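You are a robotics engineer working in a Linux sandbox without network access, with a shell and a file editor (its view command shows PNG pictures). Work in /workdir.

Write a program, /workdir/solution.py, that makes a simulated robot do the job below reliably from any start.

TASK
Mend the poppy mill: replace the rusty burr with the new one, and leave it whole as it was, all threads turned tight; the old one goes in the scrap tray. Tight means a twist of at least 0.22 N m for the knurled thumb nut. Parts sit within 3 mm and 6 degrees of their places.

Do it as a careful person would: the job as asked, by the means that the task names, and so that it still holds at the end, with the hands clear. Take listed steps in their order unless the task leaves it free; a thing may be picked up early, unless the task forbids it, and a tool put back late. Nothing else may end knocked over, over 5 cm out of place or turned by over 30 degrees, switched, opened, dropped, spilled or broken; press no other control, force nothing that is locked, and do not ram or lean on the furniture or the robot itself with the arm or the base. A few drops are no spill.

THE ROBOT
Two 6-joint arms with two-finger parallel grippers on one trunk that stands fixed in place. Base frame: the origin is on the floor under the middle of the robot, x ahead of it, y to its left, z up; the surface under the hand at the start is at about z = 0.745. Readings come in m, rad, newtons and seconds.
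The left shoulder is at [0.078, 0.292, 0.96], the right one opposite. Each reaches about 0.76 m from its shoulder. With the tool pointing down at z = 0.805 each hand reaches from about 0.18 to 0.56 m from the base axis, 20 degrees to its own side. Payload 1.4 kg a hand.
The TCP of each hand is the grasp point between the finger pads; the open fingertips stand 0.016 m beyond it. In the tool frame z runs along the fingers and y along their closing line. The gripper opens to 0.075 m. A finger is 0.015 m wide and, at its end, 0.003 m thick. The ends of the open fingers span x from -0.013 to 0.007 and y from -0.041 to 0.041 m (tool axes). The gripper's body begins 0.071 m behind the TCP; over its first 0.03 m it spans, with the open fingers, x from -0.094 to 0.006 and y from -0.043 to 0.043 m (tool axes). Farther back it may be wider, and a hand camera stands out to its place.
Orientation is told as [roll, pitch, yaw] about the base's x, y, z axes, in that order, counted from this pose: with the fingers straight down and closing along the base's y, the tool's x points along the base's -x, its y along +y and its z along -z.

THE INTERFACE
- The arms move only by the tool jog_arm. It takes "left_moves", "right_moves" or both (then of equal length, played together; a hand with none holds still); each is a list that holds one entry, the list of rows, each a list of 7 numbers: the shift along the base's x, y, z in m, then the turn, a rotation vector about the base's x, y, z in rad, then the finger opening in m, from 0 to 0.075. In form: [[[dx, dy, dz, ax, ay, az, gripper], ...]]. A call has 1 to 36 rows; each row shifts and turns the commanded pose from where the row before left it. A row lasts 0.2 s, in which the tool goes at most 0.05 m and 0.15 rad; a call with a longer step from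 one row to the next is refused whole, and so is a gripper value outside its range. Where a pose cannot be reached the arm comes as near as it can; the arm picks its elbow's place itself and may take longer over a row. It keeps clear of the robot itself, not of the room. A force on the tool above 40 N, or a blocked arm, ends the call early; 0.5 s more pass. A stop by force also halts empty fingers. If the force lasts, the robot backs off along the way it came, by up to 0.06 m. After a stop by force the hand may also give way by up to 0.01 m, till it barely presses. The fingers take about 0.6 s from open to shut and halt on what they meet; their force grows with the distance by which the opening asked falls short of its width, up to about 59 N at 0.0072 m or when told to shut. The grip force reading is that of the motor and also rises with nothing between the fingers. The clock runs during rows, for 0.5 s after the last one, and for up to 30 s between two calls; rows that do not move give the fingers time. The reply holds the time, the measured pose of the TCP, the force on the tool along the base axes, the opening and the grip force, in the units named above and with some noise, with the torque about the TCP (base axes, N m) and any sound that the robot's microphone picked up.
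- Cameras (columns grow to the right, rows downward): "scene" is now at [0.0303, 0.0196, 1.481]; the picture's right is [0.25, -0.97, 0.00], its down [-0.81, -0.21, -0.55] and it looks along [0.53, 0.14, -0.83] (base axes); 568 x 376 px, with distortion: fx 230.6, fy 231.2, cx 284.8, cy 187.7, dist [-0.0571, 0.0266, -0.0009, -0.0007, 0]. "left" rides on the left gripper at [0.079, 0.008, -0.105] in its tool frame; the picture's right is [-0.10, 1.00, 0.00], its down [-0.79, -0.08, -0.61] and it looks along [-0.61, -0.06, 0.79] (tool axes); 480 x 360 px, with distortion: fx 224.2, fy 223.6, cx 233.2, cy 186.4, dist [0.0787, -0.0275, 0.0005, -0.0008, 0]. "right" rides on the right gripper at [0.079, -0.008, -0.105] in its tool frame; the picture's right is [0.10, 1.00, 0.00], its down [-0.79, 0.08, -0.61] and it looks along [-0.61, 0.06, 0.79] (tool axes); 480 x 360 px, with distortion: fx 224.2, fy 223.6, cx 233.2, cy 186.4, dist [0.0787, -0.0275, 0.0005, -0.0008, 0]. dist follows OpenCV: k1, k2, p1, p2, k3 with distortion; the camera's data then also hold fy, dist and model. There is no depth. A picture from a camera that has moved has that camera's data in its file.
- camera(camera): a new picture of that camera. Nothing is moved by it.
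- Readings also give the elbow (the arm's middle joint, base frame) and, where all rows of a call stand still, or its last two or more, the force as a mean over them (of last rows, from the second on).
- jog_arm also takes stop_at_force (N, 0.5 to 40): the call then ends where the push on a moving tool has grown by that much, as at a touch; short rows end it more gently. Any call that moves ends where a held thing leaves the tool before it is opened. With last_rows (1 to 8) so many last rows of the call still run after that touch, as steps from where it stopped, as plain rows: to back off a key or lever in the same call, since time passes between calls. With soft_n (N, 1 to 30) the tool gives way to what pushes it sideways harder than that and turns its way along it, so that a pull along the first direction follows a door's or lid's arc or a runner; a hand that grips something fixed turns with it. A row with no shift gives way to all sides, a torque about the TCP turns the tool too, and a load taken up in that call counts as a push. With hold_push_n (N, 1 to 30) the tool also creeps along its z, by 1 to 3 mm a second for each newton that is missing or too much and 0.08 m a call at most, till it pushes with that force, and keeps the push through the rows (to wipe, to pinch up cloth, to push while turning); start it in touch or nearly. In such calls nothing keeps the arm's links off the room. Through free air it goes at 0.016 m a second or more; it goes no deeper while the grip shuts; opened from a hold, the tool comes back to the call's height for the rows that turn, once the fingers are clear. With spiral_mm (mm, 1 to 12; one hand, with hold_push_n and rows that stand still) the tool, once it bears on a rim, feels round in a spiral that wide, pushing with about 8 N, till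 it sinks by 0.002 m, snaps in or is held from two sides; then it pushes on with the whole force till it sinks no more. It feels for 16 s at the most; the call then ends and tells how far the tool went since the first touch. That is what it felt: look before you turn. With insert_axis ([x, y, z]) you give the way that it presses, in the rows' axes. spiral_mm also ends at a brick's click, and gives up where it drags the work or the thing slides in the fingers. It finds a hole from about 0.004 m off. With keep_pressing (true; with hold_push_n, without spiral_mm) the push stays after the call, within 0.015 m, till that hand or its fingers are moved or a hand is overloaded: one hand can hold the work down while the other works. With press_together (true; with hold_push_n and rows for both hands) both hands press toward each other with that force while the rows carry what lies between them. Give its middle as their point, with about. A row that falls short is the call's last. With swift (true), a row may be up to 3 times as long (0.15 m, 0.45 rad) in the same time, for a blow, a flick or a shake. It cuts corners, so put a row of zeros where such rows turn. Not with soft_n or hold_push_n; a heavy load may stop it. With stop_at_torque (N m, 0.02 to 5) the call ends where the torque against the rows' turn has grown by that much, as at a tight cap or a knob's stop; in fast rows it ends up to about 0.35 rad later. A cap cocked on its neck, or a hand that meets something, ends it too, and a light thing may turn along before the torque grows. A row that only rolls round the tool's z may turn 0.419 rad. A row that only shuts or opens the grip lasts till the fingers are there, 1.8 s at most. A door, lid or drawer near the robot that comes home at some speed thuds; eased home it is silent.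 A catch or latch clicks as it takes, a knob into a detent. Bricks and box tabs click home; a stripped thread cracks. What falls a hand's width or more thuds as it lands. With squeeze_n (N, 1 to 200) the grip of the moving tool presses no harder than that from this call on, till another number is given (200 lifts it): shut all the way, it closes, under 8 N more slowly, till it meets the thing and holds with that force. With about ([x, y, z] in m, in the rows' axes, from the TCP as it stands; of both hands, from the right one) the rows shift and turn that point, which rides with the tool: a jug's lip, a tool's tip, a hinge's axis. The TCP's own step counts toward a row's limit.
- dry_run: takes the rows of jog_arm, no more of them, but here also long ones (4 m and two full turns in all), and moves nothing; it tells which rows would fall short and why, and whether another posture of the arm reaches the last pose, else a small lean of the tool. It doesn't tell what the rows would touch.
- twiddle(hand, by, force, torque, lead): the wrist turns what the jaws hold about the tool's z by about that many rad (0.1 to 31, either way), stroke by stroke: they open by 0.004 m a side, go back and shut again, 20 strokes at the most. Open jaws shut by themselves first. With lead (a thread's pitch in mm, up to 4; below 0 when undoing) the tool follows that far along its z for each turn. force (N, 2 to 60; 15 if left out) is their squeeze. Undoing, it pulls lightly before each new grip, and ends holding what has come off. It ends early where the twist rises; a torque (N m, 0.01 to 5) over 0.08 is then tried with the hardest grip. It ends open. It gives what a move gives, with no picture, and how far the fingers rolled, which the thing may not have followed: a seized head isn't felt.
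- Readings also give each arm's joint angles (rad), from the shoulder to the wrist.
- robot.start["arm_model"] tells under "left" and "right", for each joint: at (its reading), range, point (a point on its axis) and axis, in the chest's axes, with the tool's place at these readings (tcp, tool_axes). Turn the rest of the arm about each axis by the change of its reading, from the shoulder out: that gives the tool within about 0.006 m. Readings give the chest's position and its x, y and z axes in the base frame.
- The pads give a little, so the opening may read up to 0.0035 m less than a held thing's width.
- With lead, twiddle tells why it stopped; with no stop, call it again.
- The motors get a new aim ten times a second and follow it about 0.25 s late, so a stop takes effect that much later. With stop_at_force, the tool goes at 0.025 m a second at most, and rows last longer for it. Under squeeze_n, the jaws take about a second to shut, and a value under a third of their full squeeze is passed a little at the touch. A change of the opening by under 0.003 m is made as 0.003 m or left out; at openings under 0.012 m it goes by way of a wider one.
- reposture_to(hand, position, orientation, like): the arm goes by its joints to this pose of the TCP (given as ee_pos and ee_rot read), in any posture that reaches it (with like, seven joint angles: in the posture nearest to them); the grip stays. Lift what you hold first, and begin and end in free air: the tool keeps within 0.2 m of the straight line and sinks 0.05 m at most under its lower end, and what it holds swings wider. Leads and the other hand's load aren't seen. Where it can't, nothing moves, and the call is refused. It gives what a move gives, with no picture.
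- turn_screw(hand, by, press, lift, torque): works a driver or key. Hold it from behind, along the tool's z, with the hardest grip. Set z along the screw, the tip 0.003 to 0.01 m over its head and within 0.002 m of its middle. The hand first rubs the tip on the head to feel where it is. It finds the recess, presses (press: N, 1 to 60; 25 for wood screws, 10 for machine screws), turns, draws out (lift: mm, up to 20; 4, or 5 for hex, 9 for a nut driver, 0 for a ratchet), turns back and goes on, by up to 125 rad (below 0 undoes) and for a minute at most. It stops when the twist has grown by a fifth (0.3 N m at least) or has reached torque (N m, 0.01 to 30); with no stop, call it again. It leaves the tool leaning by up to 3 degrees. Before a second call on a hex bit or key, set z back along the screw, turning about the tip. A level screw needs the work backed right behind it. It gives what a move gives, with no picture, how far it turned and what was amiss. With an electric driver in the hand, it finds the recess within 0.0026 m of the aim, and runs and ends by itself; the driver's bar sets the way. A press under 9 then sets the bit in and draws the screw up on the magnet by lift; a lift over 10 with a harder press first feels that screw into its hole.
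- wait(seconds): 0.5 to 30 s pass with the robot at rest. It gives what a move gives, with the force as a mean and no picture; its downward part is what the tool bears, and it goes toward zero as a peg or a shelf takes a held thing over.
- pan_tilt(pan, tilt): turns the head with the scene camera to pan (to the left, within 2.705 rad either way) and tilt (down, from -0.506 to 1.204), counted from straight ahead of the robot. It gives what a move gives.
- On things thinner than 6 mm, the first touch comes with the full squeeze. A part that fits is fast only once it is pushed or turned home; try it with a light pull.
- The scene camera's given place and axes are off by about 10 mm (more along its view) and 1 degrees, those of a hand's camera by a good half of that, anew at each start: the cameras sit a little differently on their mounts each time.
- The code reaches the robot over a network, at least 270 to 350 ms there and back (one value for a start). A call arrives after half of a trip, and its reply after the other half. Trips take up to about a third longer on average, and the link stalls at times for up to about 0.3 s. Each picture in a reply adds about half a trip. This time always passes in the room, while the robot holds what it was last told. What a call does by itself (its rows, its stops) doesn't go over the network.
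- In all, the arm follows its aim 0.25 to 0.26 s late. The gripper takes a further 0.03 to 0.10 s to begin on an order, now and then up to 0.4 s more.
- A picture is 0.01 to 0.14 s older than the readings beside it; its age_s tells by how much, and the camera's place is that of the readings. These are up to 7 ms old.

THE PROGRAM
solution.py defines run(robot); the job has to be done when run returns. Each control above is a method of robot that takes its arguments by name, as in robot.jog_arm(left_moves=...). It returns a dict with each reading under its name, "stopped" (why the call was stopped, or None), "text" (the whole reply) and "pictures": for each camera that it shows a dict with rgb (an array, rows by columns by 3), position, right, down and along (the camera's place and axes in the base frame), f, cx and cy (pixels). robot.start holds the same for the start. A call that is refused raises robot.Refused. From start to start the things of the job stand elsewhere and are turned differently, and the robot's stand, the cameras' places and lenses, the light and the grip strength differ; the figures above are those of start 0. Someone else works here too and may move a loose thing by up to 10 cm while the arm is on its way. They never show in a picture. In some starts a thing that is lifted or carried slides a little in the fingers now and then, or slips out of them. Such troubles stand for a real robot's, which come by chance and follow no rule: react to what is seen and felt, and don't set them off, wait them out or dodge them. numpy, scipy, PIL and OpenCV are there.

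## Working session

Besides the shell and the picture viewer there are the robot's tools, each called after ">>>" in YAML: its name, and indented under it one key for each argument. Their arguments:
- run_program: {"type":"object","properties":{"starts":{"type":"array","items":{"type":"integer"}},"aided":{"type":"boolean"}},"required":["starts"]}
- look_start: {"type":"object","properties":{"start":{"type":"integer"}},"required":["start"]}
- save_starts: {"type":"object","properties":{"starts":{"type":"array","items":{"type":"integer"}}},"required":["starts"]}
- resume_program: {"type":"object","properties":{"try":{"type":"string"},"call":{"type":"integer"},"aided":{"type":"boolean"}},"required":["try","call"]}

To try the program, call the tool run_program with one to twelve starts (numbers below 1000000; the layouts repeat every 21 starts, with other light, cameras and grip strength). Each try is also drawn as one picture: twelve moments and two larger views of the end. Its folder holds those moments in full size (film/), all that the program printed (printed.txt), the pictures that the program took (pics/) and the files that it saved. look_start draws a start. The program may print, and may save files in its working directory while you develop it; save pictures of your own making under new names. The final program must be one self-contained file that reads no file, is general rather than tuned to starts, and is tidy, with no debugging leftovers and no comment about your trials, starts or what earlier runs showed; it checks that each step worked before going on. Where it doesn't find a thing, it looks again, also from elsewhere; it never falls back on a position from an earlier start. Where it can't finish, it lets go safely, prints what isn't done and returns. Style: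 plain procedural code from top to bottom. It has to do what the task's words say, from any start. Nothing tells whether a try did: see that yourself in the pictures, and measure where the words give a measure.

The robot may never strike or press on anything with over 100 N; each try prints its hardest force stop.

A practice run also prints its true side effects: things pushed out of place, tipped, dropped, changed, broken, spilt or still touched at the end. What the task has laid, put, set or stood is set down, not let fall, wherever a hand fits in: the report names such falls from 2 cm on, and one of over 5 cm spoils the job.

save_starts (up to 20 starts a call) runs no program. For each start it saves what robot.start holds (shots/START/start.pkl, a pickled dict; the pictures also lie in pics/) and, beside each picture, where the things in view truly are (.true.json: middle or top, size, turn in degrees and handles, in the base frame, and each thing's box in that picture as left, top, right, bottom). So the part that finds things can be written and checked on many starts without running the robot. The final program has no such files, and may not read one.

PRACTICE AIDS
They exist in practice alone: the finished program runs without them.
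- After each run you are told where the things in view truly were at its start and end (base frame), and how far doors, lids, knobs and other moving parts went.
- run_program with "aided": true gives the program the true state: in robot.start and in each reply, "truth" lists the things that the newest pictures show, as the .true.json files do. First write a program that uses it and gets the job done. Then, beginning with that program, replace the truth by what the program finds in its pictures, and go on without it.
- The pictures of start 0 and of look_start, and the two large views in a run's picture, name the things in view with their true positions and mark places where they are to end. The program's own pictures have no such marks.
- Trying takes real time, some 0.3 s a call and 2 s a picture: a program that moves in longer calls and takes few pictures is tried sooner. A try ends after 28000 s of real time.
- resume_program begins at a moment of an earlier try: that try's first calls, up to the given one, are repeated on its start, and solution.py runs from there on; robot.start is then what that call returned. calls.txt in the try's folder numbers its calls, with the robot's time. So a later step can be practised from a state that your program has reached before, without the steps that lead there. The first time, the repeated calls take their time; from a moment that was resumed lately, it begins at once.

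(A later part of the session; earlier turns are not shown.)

```bash
cd /workdir; awk '$1>=272 && $1<=330' runs/037_start3/log.txt | cut -c1-200
```

```text
272 491 fingers 0.0 p=[2.9 1.7 71.2] yaw=90 w=53.0
273 492 fingers 0.075 p=[3. 1.6 71.4] yaw=90 w=75.0
274 494 drive p=[0.9 0.3 99.] yaw=90 w=75.0 miss [0.9 0.3 1.] 
275 494 mill True share=0.85 n=186 d=[0.1 -1.6 0.4][-0. 0.1 -0.] sweep=0.93 | 
275 494 yaw 0.5519086470206579 runner [0. 0. 64.] yaw=-112.9 ERR=[0. 0. -0.] true -113,0
275 494 === step 10
275 494 > put_on hopper
275 494 > fetch hopper -1.970 0.000
275 494 > pick_up left hopper 
276 498 drive p=[-211.5 97.8 75.6] yaw=37 w=75.0 miss [-4.4 0.9 -2.4] 
276 498 > find_on_table left hopper
277 498 table True share=0.82 n=117 d=[-0.8 2.3 -1.][0.1 0.1 -0.1] sweep=0.77 | hopper [-207.7 98.8 23.5] yaw=37.3 ERR=[0.3 3.8 -0.5] true 39,0
277 498 yaw 0.5149003607602975 hopper [-207.7 98.8 23.5] yaw=38.8 ERR=[0.3 3.8 -0.5] true 39,0
277 498 > reach_down left [295. 339. 25.] 
278 501 drive p=[-205.7 99.1 29.2] yaw=37 w=75.0 miss [-2.8 -0.8 -0.8] 
279 502 creep [0. 0. 0. -12. 0. 0.] p=[-203.6 98.7 29.6] yaw=37 w=75.0
279 502 nudge miss [-0.7 -1.2 -0.4]
280 503 creep [0. 25. 0. 0. 0. 0.] p=[-205.2 98. 26.9] yaw=37 w=75.0
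281 504 creep [0. 10. 0. 0. 0. 0.] p=[-207.2 97.5 24.3] yaw=37 w=75.0
282 506 fingers 0.0 p=[-207.8 97.4 24.3] yaw=37 w=54.2
282 506 grasp True w=54.2
283 507 drive p=[-208.2 96.9 41.1] yaw=37 w=54.2 miss [0.7 -0.4 2.6] z=16.7 
283 507 > thread_on hopper -1.970
284 509 !! stopped in row 5 (left hand): the held thing left the tool; the commanded pose is now the measured one
285 511 EXC Trouble('the hopper slipped out of the fingers')
285 511 EXC Trouble('the hopper slipped out of the fingers')
285 PRINT Trouble: the hopper slipped out of the fingers.
285 511 > recover
285 511 > empty_hand left
286 513 fingers 0.062 p=[-213.2 94.9 206.8] yaw=37 w=62.3
287 514 drive p=[-264.1 227.2 220.2] yaw=34 w=75.0 miss [-1.6 -2.2 0.2] 
288 520 > empty_hand right
289 521 fingers 0.075 p=[-267.7 -708.2 219.1] yaw=-35 w=75.0
290 522 drive p=[-265.5 -709.6 214.4] yaw=-35 w=75.0 miss [-3. 1.1 -5.6] 
291 528 > find_mill
292 530 drive p=[-111. 36.8 219.5] yaw=-8 w=75.0 miss [-0.3 1.4 -0.5] 
292 530 > find_on_table left mill
293 530 mill True share=0.83 n=210 d=[-0.3 0.3 0.8][-0. 0.2 0.1] sweep=0.93 | 
293 530 > find_fallen hopper
294 533 drive p=[-332.1 101.5 213.4] yaw=9 w=75.0 miss [2.8 0.7 3.4] 
295 533 table False share=0.37 n=110 d=[3. -6.7 0.8][0. 0. 0.] sweep=0.72 | hopper [-213.2 96.1 23.5] yaw=37.1 ERR=[2.8 9.1 -9.5] true 37,34
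296 537 drive p=[-259.9 -16.1 209.1] yaw=79 w=75.0 miss [-0.8 0.5 -0.9] 
297 537 table False share=0.53 n=110 d=[-0.9 -3.1 -4.5][-0.1 0.1 -0.] sweep=0.90 | hopper [-213.2 96.1 23.5] yaw=37.1 ERR=[2.8 9.1 -9.5] true 37,34
298 542 drive p=[-250.2 210.7 208.1] yaw=-61 w=75.0 miss [0.3 -1.3 -1.9] 
299 542 table False share=0.53 n=99 d=[9.5 -3.9 -1.8][0.1 -0.1 0.] sweep=0.64 | hopper [-213.2 96.1 23.5] yaw=37.1 ERR=[2.8 9.1 -9.5] true 37,34
300 544 !! left hand out of reach, approached as far as the arm can: row 6 (row 6: the arm would meet the robot's body; short by 0.005 m and 0.017 rad)
301 546 EXC Trouble('the left arm was stopped')
301 546 EXC Trouble('the left arm was stopped')
301 PRINT Trouble: the left arm was stopped.
301 546 > recover
301 546 > empty_hand left
302 547 fingers 0.075 p=[-334.8 66.8 212.3] yaw=-9 w=75.0
303 549 drive p=[-268.4 228.5 214.3] yaw=35 w=75.0 miss [-5.9 -0.8 -5.7] 
304 555 > empty_hand right
305 556 fingers 0.075 p=[-258.7 -716.2 216.5] yaw=-35 w=75.0
306 557 drive p=[-263.1 -710.4 221.7] yaw=-34 w=75.0 miss [-0.6 0.2 1.7] 
307 562 > find_mill
308 565 drive p=[-112.1 33.6 218.4] yaw=-8 w=75.0 miss [-1.4 -1.7 -1.6] 
308 565 > find_on_table left mill
309 565 mill True share=0.85 n=214 d=[-0.2 0.1 0.6][-0. 0.1 0.] sweep=0.93 | 
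309 565 > find_fallen hopper
310 568 !! left hand out of reach, approached as far as the arm can: row 6 (row 6: the arm would meet the robot's body; short by 0.004 m and 0.0 rad)
311 570 EXC Trouble('the left arm was stopped')
311 570 EXC Trouble('the left arm was stopped')
311 PRINT Trouble: the left arm was stopped.
311 570 > recover
311 570 > empty_hand left
312 571 fingers 0.075 p=[-335.8 62.8 212.8] yaw=-10 w=75.0
313 573 drive p=[-267.4 231. 216.] yaw=34 w=75.0 miss [-4.9 1.7 -4.] 
314 578 > empty_hand right
315 579 fingers 0.075 p=[-268.1 -704.8 220.4] yaw=-34 w=75.0
316 580 drive p=[-265.3 -709.4 218.6] yaw=-34 w=75.0 miss [-2.8 1.3 -1.4] 
317 586 > find_mill
318 588 drive p=[-108.8 36.4 221.4] yaw=-8 w=75.0 miss [2. 1.1 1.4] 
318 588 > find_on_table left mill
319 588 mill True share=0.82 n=213 d=[0.1 0.4 -0.2][-0. -0. 0.1] sweep=0.94 | 
319 588 > find_fallen hopper
320 591 drive p=[-334.3 63.9 210.6] yaw=-10 w=75.0 miss [1.4 -0.2 0.6] 
321 591 table False share=0.38 n=106 d=[11.3 68.6 1.2][0. 0. -0.] sweep=0.77 | hopper [-222.5 19.3 23.5] yaw=37.1 ERR=[-6.5 -67.7 -9.5] true 37,34
322 595 drive p=[-301. -71.8 210.8] yaw=60 w=75.0 miss [2.3 -0.1 0.8] 
323 595 table True share=0.64 n=110 d=[9.4 72.4 -2.6][-0. 0.1 -0.] sweep=0.90 | hopper [-212.8 91.4 23.5] yaw=37.1 ERR=[3.2 4.4 -9.5] true 37,34
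324 598 drive p=[-260.8 227.8 221.3] yaw=35 w=75.0 miss [1.7 -1.6 1.3] 
324 598 > put_on hopper
324 598 > fetch hopper -1.970 0.000
324 598 > pick_up left hopper 
325 601 drive p=[-212.7 88.6 77.3] yaw=37 w=75.0 miss [0. -2.8 -0.7] 
325 601 > find_on_table left hopper
326 601 table False share=0.35 n=117 d=[-1.4 -1.3 -1.][-0.1 0.1 0.] sweep=0.79 | hopper [-212.8 91.4 23.5] yaw=37.1 ERR=[3.2 4.4 -9.5] true 37,34
327 604 drive p=[-333.7 97.7 210.8] yaw=8 w=75.0 miss [0.7 -0.8 0.8] 
328 604 table False share=0.31 n=108 d=[3.5 -4.4 0.3][-0.1 -0. -0.] sweep=0.75 | hopper [-212.8 91.4 23.5] yaw=37.1 ERR=[3.2 4.4 -9.5] true 37,34
329 607 drive p=[-268.7 11.9 207.7] yaw=68 w=75.0 miss [1. 0.4 -2.3] 
330 607 table False share=0.52 n=114 d=[-3.7 -1.4 -1.5][-0.2 0.2 0.] sweep=0.85 | hopper [-212.8 91.4 23.5] yaw=37.1 ERR=[3.2 4.4 -9.5] true 37,34
```

```bash
cd /workdir; awk '$1>=331 && $1<=440' runs/037_start3/log.txt | grep -v -E "creep|nudge" | cut -c1-220; python slips.py 037
```

```text
331 612 drive p=[-254.1 183.2 211.1] yaw=-52 w=75.0 miss [-0.6 2.5 1.1] 
332 612 table True share=0.55 n=103 d=[-6.6 0.9 0.5][-0. 0.1 -0.] sweep=0.64 | hopper [-218.4 92.4 23.5] yaw=37.1 ERR=[-2.4 5.4 -9.5] true 37,34
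332 612 yaw 0.23485373366962778 hopper [-218.4 92.4 23.5] yaw=46.7 ERR=[-2.4 5.4 -9.5] true 37,34
333 617 drive p=[-219.6 92.2 78.6] yaw=47 w=75.0 miss [-1.2 -0.2 0.6] 
333 617 > find_on_table left hopper
334 617 table False share=0.32 n=118 d=[5.5 -0.9 -1.][-0. 0.1 -0.] sweep=0.79 | hopper [-218.4 92.4 23.5] yaw=46.7 ERR=[-2.4 5.4 -9.5] true 37,34
335 620 drive p=[-339. 98.1 211.7] yaw=9 w=75.0 miss [0.9 -0.4 1.7] 
336 620 table False share=0.39 n=108 d=[7.6 -3.4 1.2][-0.1 -0.2 -0.] sweep=0.77 | hopper [-218.4 92.4 23.5] yaw=46.7 ERR=[-2.4 5.4 -9.5] true 37,34
337 623 drive p=[-273.4 13.5 208.2] yaw=68 w=75.0 miss [1.3 1.4 -1.8] 
338 623 table False share=0.52 n=115 d=[3.6 -3.7 -1.9][-0.3 0. -0.1] sweep=0.85 | hopper [-218.4 92.4 23.5] yaw=46.7 ERR=[-2.4 5.4 -9.5] true 37,34
339 627 drive p=[-260. 181.8 210.3] yaw=-52 w=75.0 miss [-0.2 0.4 0.3] 
340 627 table True share=0.56 n=102 d=[-1.3 0.8 0.2][0. -0. -0.] sweep=0.60 | hopper [-219.6 93.1 23.5] yaw=46.7 ERR=[-3.6 6.1 -9.5] true 37,34
340 627 yaw 0.23765624111348935 hopper [-219.6 93.1 23.5] yaw=45.6 ERR=[-3.6 6.1 -9.5] true 37,34
341 632 drive p=[-219.1 91.9 80.7] yaw=47 w=75.0 miss [-0.8 -0.5 2.7] 
341 632 > reach_down left [283. 334. 25.] 
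342 634 drive p=[-213.7 95.8 30.4] yaw=47 w=75.0 miss [0.8 1.4 0.4] 
346 639 fingers 0.0 p=[-217.6 92.6 24.8] yaw=47 w=55.5
346 639 grasp True w=55.5
347 641 drive p=[-218.8 91.7 39.4] yaw=47 w=55.5 miss [-0. -0.8 0.4] z=14.6 
347 641 > thread_on hopper -1.970
348 646 drive p=[-14.3 -42.7 190.6] yaw=-113 w=55.5 miss [2.9 -2. 4.8] z=165.8 
349 646 held True share=0.42 n=92 d=[-6.1 -11. -4.4][-11.9 8.6 -0.2] hold [14.6 -2.6 14.5] lean 34.4
349 646 mill True share=0.93 n=179 d=[-4.8 -0.1 -4.1][-0.4 0.9 0.2] sweep=0.99 | hopper [-13.3 -42.4 199.] yaw=-113.4 tilt=[-11.4 -31.6] ERR=[-0.3 -0.4 0.] true -124,35
350 650 drive p=[3.1 -1.7 185.4] yaw=-110 w=54.6 miss [3.2 2.4 5.] z=165.0 
351 650 held True share=0.76 n=94 d=[0.9 3.2 1.2][1.1 0.8 0.] hold [16.7 -2.8 11.7] lean 35.1
351 650 mill True share=0.91 n=116 d=[-5.1 -0.6 -2.8][0.5 0.5 0.] sweep=0.73 | hopper [7. 7.9 189.9] yaw=-112.4 tilt=[0.7 -0.1] ERR=[1. 3.9 0.9] true -116,2
352 652 drive p=[2.4 -7.4 175.1] yaw=-113 w=54.6 miss [3.9 -0.6 -2.2] z=155.7 
359 658 held True share=0.80 n=94 d=[-0. 0. -0.][0. -0. -0.] hold [16.7 -2.8 11.7] lean 35.1
359 658 mill True share=0.89 n=118 d=[-1.9 -1.8 -0.4][-0. 0.2 0.2] sweep=0.74 | hopper [12.1 0.8 185.2] yaw=-115.6 tilt=[0.1 0.2] ERR=[2.1 2.8 1.2] true -119,2
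360 660 drive p=[2.3 -6.9 174.9] yaw=-113 w=54.6 miss [3.8 -0. -2.4] z=155.5 
363 664 drive push 2.5 p=[0.3 -6.5 175.3] yaw=-113 w=54.6 miss [1.8 0.3 7.8] z=155.9 F=-1.0
364 666 drive push -1 p=[1.1 -6.5 176.] yaw=-113 w=54.6 miss [1.7 -0.5 2.] z=156.7 F=-7.1
365 666 held True share=0.67 n=94 d=[-0. 0. 0.][0. -0. -0.] hold [16.7 -2.8 11.7] lean 35.1
365 666 mill True share=0.94 n=111 d=[0.6 -0.1 0.2][0.1 -0.1 0.] sweep=0.70 | hopper [2.2 0.3 179.5] yaw=-115.2 tilt=[1.1 0.4] ERR=[1.2 3.3 1.5] true -119,2
372 675 drive push 2.5 p=[14.3 -7.1 174.5] yaw=-113 w=54.6 miss [6.1 0.1 6.8] z=155.1 F=1.2
373 677 drive push 2.5 p=[18.4 -8.1 173.9] yaw=-113 w=54.6 miss [5. -1. 9.6] z=154.5 F=0.0
374 678 drive push -1 p=[19.9 -7.9 174.9] yaw=-113 w=54.6 miss [2.2 -0.3 1.1] z=155.5 F=-5.9
375 678 held True share=0.66 n=94 d=[-0. 0. 0.][0. 0. -0.] hold [16.7 -2.8 11.7] lean 35.1
375 678 mill True share=0.86 n=116 d=[-1. -0.3 -0.][0.1 0. 0.1] sweep=0.74 | hopper [22.1 -1.3 178.4] yaw=-115.0 tilt=[0.1 0.7] ERR=[2.1 3.7 1.4] true -119,1
376 681 drive p=[3.6 -10.2 176.4] yaw=-113 w=54.6 miss [3.4 -3.4 -0.9] z=157.0 
383 688 held True share=0.62 n=94 d=[-0. 0. -0.][-0. 0. -0.] hold [16.7 -2.8 11.7] lean 35.1
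383 688 mill True share=0.93 n=117 d=[-1.8 -0.2 -1.3][0.1 0.2 0.] sweep=0.71 | hopper [4.1 -0.3 182.8] yaw=-115.3 tilt=[1.1 -0.3] ERR=[1.1 2.7 0.8] true -119,1
390 697 drive push 2.5 p=[10.8 -7.7 174.6] yaw=-113 w=54.6 miss [4.7 0.3 7.1] z=155.3 F=-0.6
391 699 drive push 2.5 p=[14.6 -8.6 174.1] yaw=-113 w=54.6 miss [4.8 -0.9 9.9] z=154.8 F=-0.9
392 700 drive push -1 p=[14. -8.5 173.6] yaw=-113 w=54.6 miss [0.1 -0.4 -0.2] z=154.3 F=-7.9
393 700 held True share=0.64 n=94 d=[-0. 0. -0.][-0. 0. -0.] hold [16.7 -2.8 11.7] lean 35.1
393 700 mill True share=0.92 n=113 d=[-0.1 -1.1 0.1][0. -0.1 0.1] sweep=0.76 | hopper [15.9 -1.2 177.2] yaw=-115.4 tilt=[1. -0.2] ERR=[1.9 2.8 1.2] true -119,1
394 703 drive p=[1.8 -5.9 175.5] yaw=-113 w=54.6 miss [2.5 -0.5 -1.8] z=156.2 
400 708 held True share=0.44 n=86 d=[-7.1 -15.6 -8.8][8.6 -2. 0.6] hold [17.4 -2.9 11.] lean 36.0
400 708 mill True share=0.97 n=117 d=[-1.5 0.8 -1.][0.2 0.3 0.1] sweep=0.72 | hopper [0.7 0.9 182.8] yaw=-115.2 tilt=[0.2 -1.4] ERR=[1.7 3.9 1.8] true -119,1
401 711 drive push 2.5 p=[-0.6 -7.2 174.2] yaw=-113 w=54.6 miss [0.7 -0.3 7.] z=155.1 F=-1.4
402 713 drive push 2.5 p=[-0.3 -6.8 174.] yaw=-113 w=54.6 miss [1.2 0.4 10.] z=154.9 F=-0.5
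403 714 drive push -1 p=[-1.2 -6.8 174.] yaw=-113 w=54.6 miss [-0.2 -0.4 0.2] z=154.9 F=-6.7
404 714 held True share=0.69 n=95 d=[0. -0. 0.][0. 0. -0.] hold [17.4 -2.9 11.] lean 36.0
404 714 mill True share=0.97 n=112 d=[0.1 -0.8 0.3][-0.1 -0.1 0.] sweep=0.73 | hopper [0.9 0.9 177.8] yaw=-115.3 tilt=[1.5 -1.4] ERR=[1.9 3.9 1.8] true -119,2
405 716 drive p=[-0.9 -6.7 175.8] yaw=-113 w=54.6 miss [1.7 -0.6 -1.5] z=156.6 
412 724 drive push 2.5 p=[-1.6 -5.6 173.9] yaw=-113 w=54.6 miss [1. 0.2 6.6] z=154.8 F=-0.3
413 726 drive push -1 p=[-1.7 -5.2 177.5] yaw=-113 w=54.6 miss [0.7 -0. 3.7] z=158.4 F=-3.0
414 726 held True share=0.72 n=95 d=[-0. 0. 0.][0. -0. -0.] hold [17.4 -2.9 11.] lean 36.0
414 726 mill True share=0.96 n=116 d=[1.1 -0.2 -1.7][0.1 -0. 0.] sweep=0.73 | hopper [0.2 2.3 183.3] yaw=-115.3 tilt=[-0.3 -1.3] ERR=[1.2 3.3 1.3] true -119,0
421 735 drive push 2.5 p=[-2.3 -9.1 175.6] yaw=-113 w=54.6 miss [1.6 -0.3 8.3] z=156.4 F=-0.6
422 737 drive push 2.5 p=[-2. -9.1 175.2] yaw=-113 w=54.6 miss [1.4 -0. 11.1] z=156.0 F=1.1
423 738 drive push -1 p=[-3. -8.8 175.] yaw=-113 w=54.6 miss [-0.1 -0.1 1.] z=155.7 F=-6.8
424 738 held True share=0.66 n=95 d=[0. 0. 0.][0. 0. -0.] hold [17.4 -2.9 11.] lean 36.0
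424 738 mill True share=0.96 n=111 d=[-1.8 -0.8 1.][-0.1 0.1 0.1] sweep=0.69 | hopper [0.5 -1. 177.8] yaw=-115.3 tilt=[1.3 -0.4] ERR=[1.5 4. 1.8] true -119,2
428 744 drive push 2.5 p=[-0.4 -10.1 174.4] yaw=-113 w=54.6 miss [1.9 -0.3 6.9] z=155.0 F=-1.6
429 746 drive push -1 p=[-1. -9.9 174.2] yaw=-113 w=54.6 miss [0.1 -0.3 0.2] z=154.9 F=-7.3
430 746 held True share=0.64 n=95 d=[-0. 0. 0.][-0. -0. -0.] hold [17.4 -2.9 11.] lean 36.0
430 746 mill True share=0.98 n=112 d=[-0.2 0. -0.1][0. 0. 0.] sweep=0.67 | hopper [1.6 -2.8 178.4] yaw=-115.3 tilt=[1.6 -0.] ERR=[1.6 3.2 1.4] true -118,2
437 755 drive push 2.5 p=[2.6 -9.7 174.3] yaw=-113 w=54.6 miss [3.2 -0.4 6.9] z=155.0 F=-0.1
438 757 drive push 2.5 p=[5.1 -9.7 173.8] yaw=-113 w=54.6 miss [3.4 -0.1 9.7] z=154.6 F=-0.1
439 758 drive push -1 p=[8. -9.5 176.9] yaw=-113 w=54.6 miss [3.6 -0.3 3.] z=157.6 F=-7.0
440 758 held True share=0.65 n=95 d=[0. 0. 0.][-0. 0. -0.] hold [17.4 -2.9 11.] lean 36.0
440 758 mill True share=0.91 n=114 d=[-0.9 -0.2 -0.2][0.1 0.1 0.1] sweep=0.70 | hopper [10.5 -2.3 181.] yaw=-115.4 tilt=[1. -0.3] ERR=[1.5 3.7 2.] true -119,1
037_start29 170 runner hand=[ 237. -468.  234.] 
      true [450.  21.  64.] tilt 0
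037_start29 451 nut hand=[ 229. -455.  231.] 
      true [308.  45.   7.] tilt 0
037_start3 285 hopper hand=[ 224. -468.  228.] 
      true [270. 317.  33.] tilt 34
```

```bash
cd /workdir; n=$(grep -n "> put_on new" runs/037_start18/log.txt | head -1 | cut -d: -f1); sed -n "$n,$((n+48))p" runs/037_start18/log.txt | cut -c1-200; a=$(sed -n "${n}p" runs/037_start18/log.txt | cut -d' ' -f1); python tr.py 037_start18 $a $((a+24)) board,new
```

```text
205 375 > put_on new burr
205 375 > fetch new burr 1.358 -0.349
205 375 > pick_up left new burr 
205 375 > pick_up left new burr 
206 379 drive p=[88. 210.5 46.3] yaw=10 w=75.0 miss [-2.3 0.7 -1.7] 
206 379 > find_on_table left new burr
207 379 table True share=0.82 n=90 d=[-8.3 -8. -0.8][0.3 -0.1 -0.1] sweep=0.77 | new burr [81.9 201.5 12.] yaw=-0.0 ERR=[-2.1 3.5 -0.] true -96,0
207 379 yaw 0.6771323482195536 new burr [81.9 201.5 12.] yaw=86.2 ERR=[-2.1 3.5 -0.] true -96,0
208 383 drive p=[80.5 202.8 45.7] yaw=9 w=75.0 miss [-1.4 1.3 -2.3] 
208 383 > find_on_table left new burr
209 383 table True share=0.83 n=90 d=[0. -0.1 -0.3][0.2 -0. -0.] sweep=0.83 | new burr [81.9 201.2 12.] yaw=86.2 ERR=[-2.1 3.2 -0.] true -96,0
209 383 yaw 0.726154014468193 new burr [81.9 201.2 12.] yaw=85.4 ERR=[-2.1 3.2 -0.] true -96,0
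209 383 > reach_down left [545. 376. 18.] 
210 385 drive p=[83.9 203.4 23.] yaw=9 w=75.0 miss [-0.1 1.9 0.5] 
211 386 creep [0. 0. 0. 0. -11. 0.] p=[84.6 202.7 23.6] yaw=9 w=75.0
211 386 nudge miss [0.6 1.2 1.1]
212 387 creep [0. 14. 0. 0. 0. 0.] p=[84.2 202. 22.] yaw=9 w=75.0
213 388 creep [0. 10. 0. 0. 0. 0.] p=[80.8 202.5 14.7] yaw=9 w=75.0
214 389 fingers 0.0 p=[81.7 202.5 15.1] yaw=9 w=56.0
215 390 fingers 0.075 p=[81.7 202.9 15.2] yaw=9 w=75.0
215 390 grasp False w=75.0
216 393 drive p=[78.9 202.9 43.7] yaw=9 w=75.0 miss [-2.9 1.7 -4.3] 
216 393 > find_on_table left new burr
217 393 table True share=0.86 n=90 d=[1.2 -2.1 -0.4][0. 0. -0.1] sweep=0.77 | new burr [82.8 199.4 12.] yaw=85.4 ERR=[-2.2 3.4 -0.] true -96,0
217 393 yaw 0.7060196201006571 new burr [82.8 199.4 12.] yaw=86.8 ERR=[-2.2 3.4 -0.] true -96,0
217 393 > reach_down left [546. 374. 20.] 
218 396 drive p=[83.9 201.6 23.9] yaw=9 w=75.0 miss [-1. 2. -0.6] 
219 396 creep [0. 0. 0. -0. -12. 0.] p=[84.2 200.7 24.3] yaw=9 w=75.0
219 396 nudge miss [-0.7 1.1 -0.2]
220 398 creep [0. 11. 0. 0. 0. 0.] p=[84.1 200.5 23.9] yaw=9 w=75.0
221 398 creep [0. 10. 0. 0. 0. 0.] p=[81.6 201. 18.2] yaw=9 w=75.0
222 400 fingers 0.0 p=[82.8 200.9 19.4] yaw=9 w=52.6
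222 400 grasp True w=52.6
223 402 drive p=[79.5 200.4 26.7] yaw=9 w=52.6 miss [-1.5 -0.2 -5.5] z=13.2 
224 402 held True share=0.78 n=69 d=[0.5 0.1 0.2][0. -0. 0.] hold [5.4 0. 12.1] lean 25.4
224 402 yaw 0.6225804587205251 new burr [79.1 200.4 19.3] yaw=87.4 tilt=[0.8 1.] ERR=[-2.9 5.4 -0.7] true -94,1
224 402 > set_down left [360. 0. 0.] -0.444
225 408 drive p=[-102.1 -176.8 23.6] yaw=-26 w=52.6 miss [1.3 -2. -1.6] z=10.4 
226 409 drive push 2.5 p=[-101.1 -176.3 14.8] yaw=-26 w=52.6 miss [1.2 -0.1 0.8] z=1.6 F=4.0
227 411 drive push 7 p=[-101.2 -176. 14.6] yaw=-26 w=52.6 miss [-0.1 0.3 -0.2] z=1.3 F=1.7
228 411 spy new burr [-101. -176.1 7.3] yaw=53.2 tilt=[-0.1 0.5] ERR=[3. -3.1 1.3] true -128,0 mill yaw -100.0
229 412 fingers 0.0 p=[-100.7 -176.1 15.] yaw=-25 w=52.6
230 414 fingers 0.075 p=[-100.7 -176.2 15.1] yaw=-25 w=75.0
231 415 drive p=[-100.8 -176.6 44.3] yaw=-26 w=75.0 miss [-0.1 -0.4 -1.3] 
231 415 > find_on_table left new burr
232 415 table True share=0.80 n=89 d=[0.4 -1. 3.][-0.1 -0.1 0.1] sweep=0.96 | new burr [-101. -177. 6.] yaw=53.3 ERR=[3. -4. -0.] true -128,0
232 415 > pick_up left new burr 
233 420 drive p=[-102.6 -177.5 47.5] yaw=50 w=75.0 miss [-1.7 -0.5 5.5] 
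233 420 > find_on_table left new burr
205 jog_arm F [1.6, 0.3, 0.0] T [-0.08, 0.0, 0.03] w 0.075 0.0 None None
206 jog_arm F [1.1, 1.6, 1.9] T [-0.02, 0.06, -0.06] w 0.075 0.0 None None
207 camera [('new burr', [526.0, 353.0, 12.0], -96.0, 0), ('es board', [523.0, 330.0, 5.0], -95.0, 0)]
208 jog_arm F [1.6, 0.6, 2.7] T [-0.03, 0.11, -0.04] w 0.075 0.0 None None
209 camera [('new burr', [526.0, 353.0, 12.0], -96.0, 0), ('es board', [523.0, 330.0, 5.0], -95.0, 0)]
210 jog_arm F [0.1, 1.0, 2.2] T [-0.03, 0.08, 0.04] w 0.075 0.0 None None
211 jog_arm F [0.3, -0.6, 0.3] T [0.03, 0.03, 0.07] w 0.075 0.0 None None
212 jog_arm F [-1.9, 0.2, 2.6] T [0.01, 0.05, -0.02] w 0.075 0.0 None None
213 jog_arm F [-5.0, -0.2, 2.9] T [0.02, 0.03, 0.03] w 0.075 0.1 None None
214 jog_arm F [-2.2, 0.3, 1.6] T [0.01, 0.0, 0.07] w 0.056 56.6 None None
215 jog_arm F [-1.3, -0.3, 0.8] T [0.05, 0.02, 0.02] w 0.075 0.1 None None
216 jog_arm F [1.4, 0.6, 1.5] T [-0.06, 0.08, 0.0] w 0.075 0.1 None None
217 camera [('new burr', [527.0, 351.0, 12.0], -96.0, 0), ('es board', [538.0, 329.0, 5.0], -80.0, 0)]
218 jog_arm F [-2.6, 0.0, 1.3] T [-0.03, 0.07, -0.05] w 0.075 0.0 None None
219 jog_arm F [-4.2, -0.7, 0.7] T [0.05, -0.02, 0.03] w 0.075 0.1 None None
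220 jog_arm F [-2.2, 0.3, 1.8] T [-0.01, 0.02, 0.0] w 0.075 0.1 None None
221 jog_arm F [-2.2, -1.3, 2.1] T [0.06, 0.03, 0.01] w 0.075 0.1 None None
222 jog_arm F [-1.1, -0.2, 0.1] T [0.0, -0.02, 0.03] w 0.0526 55.9 None None
223 jog_arm F [-0.2, -0.1, -6.6] T [0.03, -0.05, 0.02] w 0.0526 56.1 None None
224 camera [('new burr', [524.0, 350.0, 20.0], -94.0, 1), ('es board', [538.0, 331.0, 5.0], -80.0, 0)]
225 jog_arm F [-0.3, -0.4, 0.2] T [0.06, 0.08, -0.06] w 0.0526 56.3 None None
226 jog_arm F [-0.7, -0.2, 4.0] T [0.01, 0.11, -0.02] w 0.0526 55.8 None None
227 jog_arm F [-1.2, -0.9, 1.7] T [-0.09, -0.03, 0.06] w 0.0526 55.5 None None
228 spy [('new burr', [338.0, -18.0, 6.0], -128.0, 0), ('es board', [538.0, 331.0, 5.0], -80.0, 0)]
229 jog_arm F [-0.2, -1.6, 0.1] T [0.06, -0.08, 0.04] w 0.0526 56.1 None None
```

```bash
cd /workdir; cat slips.py; python slips.py 033 | paste - - | cut -c1-150; python slips.py 034 | paste - - | cut -c1-150; cat ed.py; cat replay.py; sed -n 1,200p mock.py
```

```text
"""where slipped parts came to lie"""
import sys,glob,re,dev,numpy as np,hooks
for f in sorted(glob.glob(f'runs/{sys.argv[1]}*')):
    ev=[(int(m[1]),m[2]) for m in re.finditer(r'^(\d+) Trouble: the (.*) slipped',open(f+'/printed.txt').read(),re.M)]
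    if not ev: continue
    R=dev.records(f); n0=R[0][1].get('n0',0)
    for n,name in ev:
        r=R[n-n0][2]; hand='left' if 'left_moves' in R[n-n0][1] else 'right'
        s=f"{f[5:]} {n} {name} hand={(np.array(r[hand+'_ee_pos'])*1000-[0,0,745]).round()} "+' | '.join(l for l in r['text'].split('\n') if l.startswith(('heard','stopped')) or 'left the' in l)[:200]
        for k,kw,r2 in R[n-n0:]:
            T={t['name']:t for t in r2.get('truth',[])} if r2.get('pictures') else {}
            if hooks.TRUE[name] in T:
                t=T[hooks.TRUE[name]]; s+=f"\n      true {(np.array(t['centre'])*1000-[0,0,745]).round()} tilt {t['tilt']}"; break
        print(s)
033_start2 87 nut hand=[364. 263.  52.] heard: thud | stopped in row 10 (left hand): the held thing left the tool; the commanded pose is now the measu
033_start2 107 collar hand=[296. 324.  32.] stopped in row 12 (left hand): the held thing left the tool; the commanded pose is now the measured one	  
033_start2 142 runner hand=[402. -18.  88.] heard: thud | stopped in row 10 (left hand): the held thing left the tool; the commanded pose is now the m
033_start2 159 rusty burr hand=[310. 132. 146.] stopped in row 8 (left hand): the held thing left the tool; the commanded pose is now the measured one
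033_start3 121 hopper hand=[491. 224. 194.] stopped in row 7 (left hand): the held thing left the tool; the commanded pose is now the measured one	   
033_start7 96 nut hand=[334. 194. 154.] heard: thud | stopped in row 7 (left hand): the held thing left the tool; the commanded pose is now the measur
033_start7 125 collar hand=[256. 197.  33.] stopped in row 12 (left hand): the held thing left the tool; the commanded pose is now the measured one	  
033_start7 141 hopper hand=[381.  67. 194.] stopped in row 7 (left hand): the held thing left the tool; the commanded pose is now the measured one	   
034_start13 276 runner hand=[258.  53. 202.] stopped in row 5 (left hand): the held thing left the tool; the commanded pose is now the measured one	  
034_start16 144 runner hand=[452. 111. 157.] stopped in row 7 (left hand): the held thing left the tool; the commanded pose is now the measured one	  
034_start16 162 runner hand=[454. 114. 183.] stopped in row 10 (left hand): the held thing left the tool; the commanded pose is now the measured one	 
034_start17 276 new burr hand=[556. 388. 202.] stopped in row 8 (left hand): the held thing left the tool; the commanded pose is now the measured one	
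034_start17 343 new burr hand=[395. 462.  37.] stopped in row 16 (left hand): the held thing left the tool; the commanded pose is now the measured one
034_start2 116 hopper hand=[308. 127. 156.] stopped in row 6 (left hand): the held thing left the tool; the commanded pose is now the measured one	   
034_start3 225 new burr hand=[293. 113. 174.] stopped in row 4 (left hand): the held thing left the tool; the commanded pose is now the measured one	 
import glob
def rep(old,new,count=1):
    hits=[f for f in sorted(glob.glob('/workdir/src/*.py')) if old in open(f).read()]
    n=sum(open(f).read().count(old) for f in hits)
    assert n==count or (count==0 and n),(n,old[:70])
    for f in hits:
        s=open(f).read().replace(old,new); open(f,'w').write(s)
def func(name,new):
    import re
    for f in sorted(glob.glob('/workdir/src/*.py')):
        s=open(f).read(); m=re.search(r'^def '+name+r'\(.*?(?=^\S|\Z)',s.replace('\n','\n'),re.S|re.M)
        if m:
            a=m.start(); m2=re.search(r'^\S',s[a+1:],re.M); k=s.index('\n',a); m2=re.search(r'^\S',s[k:],re.M); b=k+m2.start() if m2 else len(s)
            open(f,'w').write(s[:a]+(new.strip('\n')+('\n\n\n' if m2 else '\n') if new.strip() else '')+s[b:]); return
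    raise KeyError(name)
import sys,os,shutil,dev
def replay(run,at=None,draw=None,out=None,data=None,own=False,patch=None):
    folder=dev.folder(run); sol=dev.load(open(folder+'/sol.py').read() if own else None); old=dev.records(folder); n0=old[0][1].get('n0',0); at=n0 if at is None else at
    r=dev.Robot(None,old[at-n0:],at)
    if draw: shutil.rmtree(draw,ignore_errors=True); os.makedirs(draw)
    if patch: patch(sol,r)
    dev.play(sol,r,open(out or '/tmp/replay.txt','w'),at and f'{folder}/state_{at}.pkl',keep=False,draw=draw,data=data); return sol
if __name__=='__main__': replay(sys.argv[1],int(sys.argv[2]) if len(sys.argv)>2 and sys.argv[2].isdigit() else None,'/workdir/d',own='own' in sys.argv)
"""kinematic mock: planning over layouts"""
import sys,dev,pickle,numpy as np,time,traceback
from lay import LAY
from types import SimpleNamespace as NS
def layout(k,rng,jitter):
    T=LAY[k]; g=lambda n,d:(np.array(T[n]['centre'][:2]),np.radians(T[n]['yaw'])) if n in T else (np.array(d),0.)
    L=dict(foot=g('poppy mill foot',0),new=g('new burr',[.53,.35]),tray=g('scrap tray',[.57,-.09]))
    return {n:(p+rng.uniform(-jitter,jitter,2),y+rng.uniform(-jitter,jitter)*10) for n,(p,y) in L.items()}
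def mock(k,seed,jitter=.01,verbose=False):
    sol=dev.load(); W=sol.world; rng=np.random.default_rng(seed*100+k); L=layout(k,rng,jitter); out=[]; n=[0]; step=['']; UP=sol.UP
    class R: start=pickle.load(open(f'/workdir/shots/{k}/start.pkl','rb')); Refused=dev.Refused
    sol.set_up(R); bias=np.r_[rng.normal(0,.012,2),0]; true={}
    def note(*a):
        s=step[0]+': '+' '.join(map(str,a))
        if not out or out[-1].split('@')[0]!=s.split('@')[0]: out.append(s)
    def check(arm,p,Rr):
        hand=p+np.r_[sol.BODY,sol.both_fingers(sol.subdivide(np.r_[sol.FINGER,sol.FINGER_ROOT],3)[0],arm.width)]@Rr.T
        pts=hand
        if arm.part: pts=np.r_[hand,p+(arm.hold_p+np.concatenate([sol.cone_points(m,b) for m,b in sol.cones(arm.part)])@arm.hold_R.T)@Rr.T]
        real=hand-bias
        if (real[real[:,2]<.115,0]<.148).any(): note('stand','@',(p*1000).round())
        if hand[:,2].min()<.0005: note('table','@',(hand[:,2].min()*1000).round(1))
        if W.board is None: return
        for t in W.things:
            if t.place!='table' or np.linalg.norm((t.p-p)[:2])<(.02 if t is not W.foot else .008): continue
            s=sol.mill_shape() if t is W.foot else t
            cyl=np.array([[*(s.p+s.R@m)[:2],max(b[0],b[2]),s.p[2]+b[3]] for m,b in sol.cones(s)]); c=sol.clearance(pts,cyl)
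            if c<.002: note('hits',t.name,'@',round(c*1000),(p*1000).round())
        if W.crank_yaw is not None and W.hopper.place=='mill':
            s=sol.mill_shape(); m,b=s.extras[-1]; c=sol.clearance(hand,np.array([[*(s.p+m)[:2],b[0],b[3]]]))
            if c<.002: note('hits knob','@',round(c*1000))
        other=W.right if arm is W.left else W.left; d=np.linalg.norm(other.p-p)
        if d<.25: note('near other hand','@',round(d*1000))
    def drive(arm,path,push=0,free=True,**o):
        n[0]+=1+len(path)*.2+.1
        if len(path)>35: note('long',len(path))
        for q in path:
            if (q<arm.low-.0).any() or (q>arm.high+.04*(np.arange(6)==2)).any(): note('range','@',q.round(2).tolist())
            for s in(.5,1): p,Rr,_=sol.true_pose(arm,arm.q+s*(q-arm.q)); check(arm,p,Rr)
            sol.set_joints(arm,q); arm.width=arm.part.width if arm.part else (arm.opening or arm.width)
        arm.load=arm.part.weight if arm.part and push<=0 else 0; sol.set_joints(arm,arm.q); arm.command=arm.q; return np.zeros(6)
    def nudge(arm,p,*a,**k): n[0]+=2.5; sol.set_joints(arm,sol.joints_for(arm,p,arm.R,arm.q)[0])
    def fingers(arm,g):
        n[0]+=1.8; arm.opening=min(g,.075); arm.width=arm.opening
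        if not g:
            t=min((t for t in W.things[2:] if t.p is not None),key=lambda t:np.linalg.norm(t.p+t.grip*UP-arm.p)); arm.width=t.width
    def head(things):
        for nme,(p,y) in L.items():
            t=getattr(W,nme); true[t.name]=(np.r_[p,.006*(nme=='new')]+bias,y); t.p=true[t.name][0]+np.r_[rng.normal(0,.006,2),0]*(nme!='foot')
        true['hopper']=(None,L['foot'][1]+rng.uniform(-.05,.05))
        for a in(W.left,W.right): a.errors=a.errors+rng.normal(size=33)*sol.ERROR_SPREAD*.6*(np.arange(33)<18); a.errors[18:21]=bias; a.errors[20]=sol.true_pose(a,a.q)[0][2]*0; sol.set_joints(a,a.q)
    def sight(arm,view,t,reach=0):
        if t is not W.foot: t.p=true[t.name][0]+np.r_[rng.normal(0,.0015,2),0]
        v=NS(focus=np.array([224,224]),centre=np.array([233,186]),dist=np.zeros(5)); sol.place_view(arm,v); uv=sol.pixels(v,t.p[None]+.01*UP)[0]
        if not(10<uv[0]<470 and 10<uv[1]<350): note('not in view',t.name,'@',uv.round())
        return True
    def yaw(view,t,span):
        if t.name in true and t.place!='hand' and t is not W.foot: t.R=sol.turn((sol.yaw_of(t.R)+sol.wrap(true[t.name][1]+rng.normal(0,.02)-sol.yaw_of(t.R),2*np.pi if t.extras else np.pi))*UP)
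        return .5
    release=sol.release
    def rel(arm,place,p):
        t=arm.part; release(arm,place,p); true[t.name]=(p+np.r_[rng.normal(0,.003,2),0],sol.yaw_of(t.R)+rng.normal(0,.02))
        if verbose: print('   ',t.name,place,(p*1000).round(),'yaw',round(np.degrees(sol.yaw_of(arm.R))),'rel',round(np.degrees(sol.wrap(sol.yaw_of(arm.R)-sol.bearing(arm,p)))),'lean',round(np.degrees(np.arcsin(arm.R[:,2]@sol.heading(sol.yaw_of(arm.R))))),np.round(arm.q,2).tolist())
        if place=='table' and step[0].startswith('putting on'): relays.append(t.name[:3])
    def creep(arm,change,way): n[0]+=1.2; drive(arm,[arm.q+change]); return way
    def drop(seat,yaw):
        a=W.left
        for e in(14,-14,0):
            if sol.joints_for(a,*sol.held_pose(a,W.foot.p+(seat+.014)*UP,yaw+e*sol.DEG))[1]>0 or not e: sol.try_on_pins(seat,yaw+e*sol.DEG)
            else: note('no room for turn',e)
    def look(arm): n[0]+=.6; return NS()
    relays=[]; sol.LOAD_SAG=sol.LOAD_SAG*0
    vars(sol).update(drive=drive,creep=creep,rock=lambda a,p:None,drop_onto_pins=drop,nudge=nudge,set_fingers=fingers,press=lambda a,p:None,find_from_head=head,sight=sight,measure_yaw=yaw,look=look,sight_held=lambda a,v:True,calibrate_camera=lambda a:True,release=rel,masked=lambda v,t:v,send=lambda *a,**k:None,
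        twist=lambda a:.5*(W.nut.p[2]<=W.nut.seat+1e-6))
    ok=True; t0=time.time()
    for f,parts,words in sol.plan():
        step[0]=words
        try: f(*parts)
        except sol.Trouble as e: out.append(f'FAIL {words}: {e} '+' < '.join(x.name for x in traceback.extract_tb(e.__traceback__)[:0:-1])); ok=False; break
    return ok,f'{k}/{seed} mill {(L["foot"][0]*1000).round()} {"ok" if ok else "FAILED"} t={n[0]:.0f} cpu={time.time()-t0:.0f} relays={relays}'+''.join('\n      '+s for s in out)
if __name__=='__main__':
    if sys.argv[1]=='v': print(mock(int(sys.argv[2]),int(sys.argv[3]),verbose=True)[1])
    else:
        from multiprocessing import Pool
        with Pool(2) as P:
            res=P.starmap(mock,[(k,s) for s in range(int(sys.argv[1]),int(sys.argv[2])) for k in range(20)])
        for ok,t in res:
            if '\n' in t or len(sys.argv)>3: print(t)
        print(sum(ok for ok,_ in res),'of',len(res))
```

```bash
cd /workdir; export OMP_NUM_THREADS=1; cat > /tmp/grab.py <<'E'
import sys,pickle,copy; sys.path.insert(0,'/workdir')
import dev,replay,numpy as np
from types import SimpleNamespace as NS
out=[]
def patch(sol,r):
    sight=sol.sight
    def s(arm,view,thing,reach=0.0):
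        if thing.name=='hopper':
            W=sol.world; others=[sol.mill_shape() if o is W.foot else o for o in W.things if o is not thing and o.place in('table','hand')]
            m=r.truth['poppy mill foot']; t=r.seen.get('brass hopper')
            out.append(dict(run=run,n=r.n,view=sol.masked(view,others),p=thing.p.copy(),reach=reach,true=t and (np.array(t['centre'])-np.r_[m['centre'][:2],.745]+W.foot.p,t['yaw'],t['tilt'])))
        return sight(arm,view,thing,reach)
    sol.sight=s
import glob
for run,at in (('037_start3',275),):
    replay.replay(run,at,own=True,patch=patch)
for d in ('037_start2','037_start11','037_start12','037_start22'):
    run=d; L=open(dev.folder(d+'')+'/log.txt').read().split('\n')
    at=[int(l.split()[0]) for l in L if '=== step 10' in l][0]
    def p2(sol,r):
        patch(sol,r)
        def stop(*a): raise dev.End('x')
        sol.thread_on=stop
    try: replay.replay(d,at,own=True,patch=p2)
    except Exception as e: print(d,e)
pickle.dump(out,open('/tmp/hop.pkl','wb')); print([(o['run'],o['n']) for o in out])
E
sed -i 's/def folder(run): .*/def folder(run): return sorted(glob.glob(f"\/workdir\/runs\/{run}*"),key=len)[0]/' dev.py; time python /tmp/grab.py 2>&1 | tail -5
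```

```text
End x
End x
End x
End x
[('037_start3', 277), ('037_start3', 295), ('037_start3', 297), ('037_start3', 299), ('037_start3', 321), ('037_start3', 323), ('037_start3', 326), ('037_start3', 328), ('037_start3', 330), ('037_start3', 332), ('037_start3', 334), ('037_start3', 336), ('037_start3', 338), ('037_start3', 340), ('037_start2', 290), ('037_start11', 299), ('037_start12', 417), ('037_start22', 293)]
real	0m24.186s
user	0m18.620s
sys	0m0.651s
```

```bash
cd /workdir; export OMP_NUM_THREADS=1; cat > /tmp/tip.py <<'E'
import sys,pickle,time; sys.path.insert(0,'/workdir')
import dev,numpy as np
sol=dev.load(); sol.make_things(); W=sol.world; from sol_alias import *
E
cat > /tmp/tip.py <<'E'
import sys,pickle,time; sys.path.insert(0,'/workdir')
import dev,numpy as np,cv2
sol=dev.load(); sol.make_things(); W=sol.world; H=W.hopper; UP=sol.UP; DEG=sol.DEG; MM=sol.MM
for o in pickle.load(open('/tmp/hop.pkl','rb')):
    view=o['view']; H.p=o['p']; H.R=np.eye(3); t0=time.time()
    score,p,_=sol.sweep(view,H,max(o['reach'],.02)+.01)
    doubt=np.diag(np.array([5*MM,5*MM,1*MM,1*DEG,1*DEG,8*DEG])**2)
    up=sol.fit(view,sol.altered(H,p=p,extras=[]),doubt)[0]
    res=[]
    for yaw in np.arange(0,360,20)*DEG:
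        t=sol.altered(H,p=p*[1,1,0]+.0134*UP,R=sol.turn(yaw*UP)@sol.turn([0,34*DEG,0]))
        s,q,_=sol.sweep(view,t,.025)
        sh,q,R=sol.fit(view,sol.altered(t,p=q),doubt)
        res.append((round(sh,2),round(s,2),round(np.degrees(sol.yaw_of(R))),((q+R[:,2]*.0235-o['true'][0])*1000).round() if o['true'] else None))
    res.sort(key=lambda x:-x[0])
    print(o['run'],o['n'],'true',o['true'] and o['true'][1:],'sweep %.2f up %.2f'%(score,up),res[0],res[1][:3],[x[:3] for x in res if abs(sol.wrap((x[2]-res[0][2])*DEG))>.6][0],'%.1fs'%(time.time()-t0))
E
python /tmp/tip.py
```

```text
037_start3 277 true (39.0, 0) sweep 0.77 up 0.82 (np.float64(0.47), np.float64(0.68), 149, array([-4.,  2.,  8.])) (np.float64(0.47), np.float64(0.79), -99) (np.float64(0.47), np.float64(0.79), -99) 2.0s
037_start3 295 true (37.0, 34) sweep 0.73 up 0.34 (np.float64(0.74), np.float64(0.87), 47, array([ 1.,  2., -2.])) (np.float64(0.72), np.float64(0.78), 45) (np.float64(0.55), np.float64(0.74), 128) 2.2s
037_start3 297 true (37.0, 34) sweep 0.90 up 0.53 (np.float64(0.74), np.float64(0.78), 52, array([-1.,  0., -1.])) (np.float64(0.73), np.float64(0.81), 52) (np.float64(0.48), np.float64(0.62), 155) 2.0s
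037_start3 299 true (37.0, 34) sweep 0.65 up 0.58 (np.float64(0.83), np.float64(0.67), 42, array([ 0.,  2., -2.])) (np.float64(0.82), np.float64(0.64), 37) (np.float64(0.7), np.float64(0.71), 79) 1.8s
037_start3 321 true (37.0, 34) sweep 0.78 up 0.39 (np.float64(0.74), np.float64(0.89), 50, array([ 0., -0., -3.])) (np.float64(0.73), np.float64(0.89), 48) (np.float64(0.55), np.float64(0.78), 138) 1.6s
037_start3 323 true (37.0, 34) sweep 0.90 up 0.62 (np.float64(0.77), np.float64(0.77), 54, array([-2., -2., -2.])) (np.float64(0.74), np.float64(0.77), 55) (np.float64(0.55), np.float64(0.85), -146) 1.8s
037_start3 326 true (37.0, 34) sweep 0.80 up 0.38 (np.float64(0.87), np.float64(0.86), 50, array([ 1.,  2., -2.])) (np.float64(0.85), np.float64(0.85), 51) (np.float64(0.4), np.float64(0.55), -136) 1.1s
037_start3 328 true (37.0, 34) sweep 0.75 up 0.37 (np.float64(0.7), np.float64(0.77), 40, array([-0.,  0., -3.])) (np.float64(0.69), np.float64(0.88), 45) (np.float64(0.53), np.float64(0.72), 152) 1.5s
037_start3 330 true (37.0, 34) sweep 0.85 up 0.51 (np.float64(0.76), np.float64(0.85), 52, array([-2.,  1., -0.])) (np.float64(0.76), np.float64(0.79), 54) (np.float64(0.51), np.float64(0.59), 165) 2.2s
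037_start3 332 true (37.0, 34) sweep 0.64 up 0.62 (np.float64(0.79), np.float64(0.69), 41, array([-1.,  3., -2.])) (np.float64(0.75), np.float64(0.69), 44) (np.float64(0.69), np.float64(0.71), 80) 2.4s
037_start3 334 true (37.0, 34) sweep 0.79 up 0.33 (np.float64(0.85), np.float64(0.87), 50, array([ 1.,  1., -2.])) (np.float64(0.85), np.float64(0.87), 51) (np.float64(0.37), np.float64(0.61), 148) 2.1s
037_start3 336 true (37.0, 34) sweep 0.77 up 0.38 (np.float64(0.68), np.float64(0.82), 50, array([ 1.,  1., -3.])) (np.float64(0.65), np.float64(0.86), 48) (np.float64(0.5), np.float64(0.75), 141) 2.3s
037_start3 338 true (37.0, 34) sweep 0.84 up 0.55 (np.float64(0.76), np.float64(0.78), 48, array([-0., -0., -1.])) (np.float64(0.75), np.float64(0.78), 54) (np.float64(0.54), np.float64(0.59), -9) 2.2s
037_start3 340 true (37.0, 34) sweep 0.62 up 0.56 (np.float64(0.8), np.float64(0.64), 39, array([-1.,  3., -1.])) (np.float64(0.76), np.float64(0.71), 41) (np.float64(0.69), np.float64(0.69), 81) 2.6s
037_start2 290 true (60.0, 0) sweep 0.78 up 0.83 (np.float64(0.47), np.float64(0.68), -47, array([-10.,  -0.,   9.])) (np.float64(0.45), np.float64(0.77), 174) (np.float64(0.45), np.float64(0.77), 174) 2.2s
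037_start11 299 true (0.0, 0) sweep 0.68 up 0.71 (np.float64(0.46), np.float64(0.71), 134, array([4., 4., 7.])) (np.float64(0.44), np.float64(0.68), -136) (np.float64(0.44), np.float64(0.68), -136) 2.1s
037_start12 417 true (-108.0, 0) sweep 0.71 up 0.70 (np.float64(0.44), np.float64(0.48), 119, array([ 9., 12.,  9.])) (np.float64(0.4), np.float64(0.48), 15) (np.float64(0.4), np.float64(0.48), 15) 2.2s
037_start22 293 true (21.0, 0) sweep 0.76 up 0.82 (np.float64(0.56), np.float64(0.79), -121, array([ 8., 10.,  5.])) (np.float64(0.49), np.float64(0.72), 134) (np.float64(0.49), np.float64(0.72), 134) 2.2s
```

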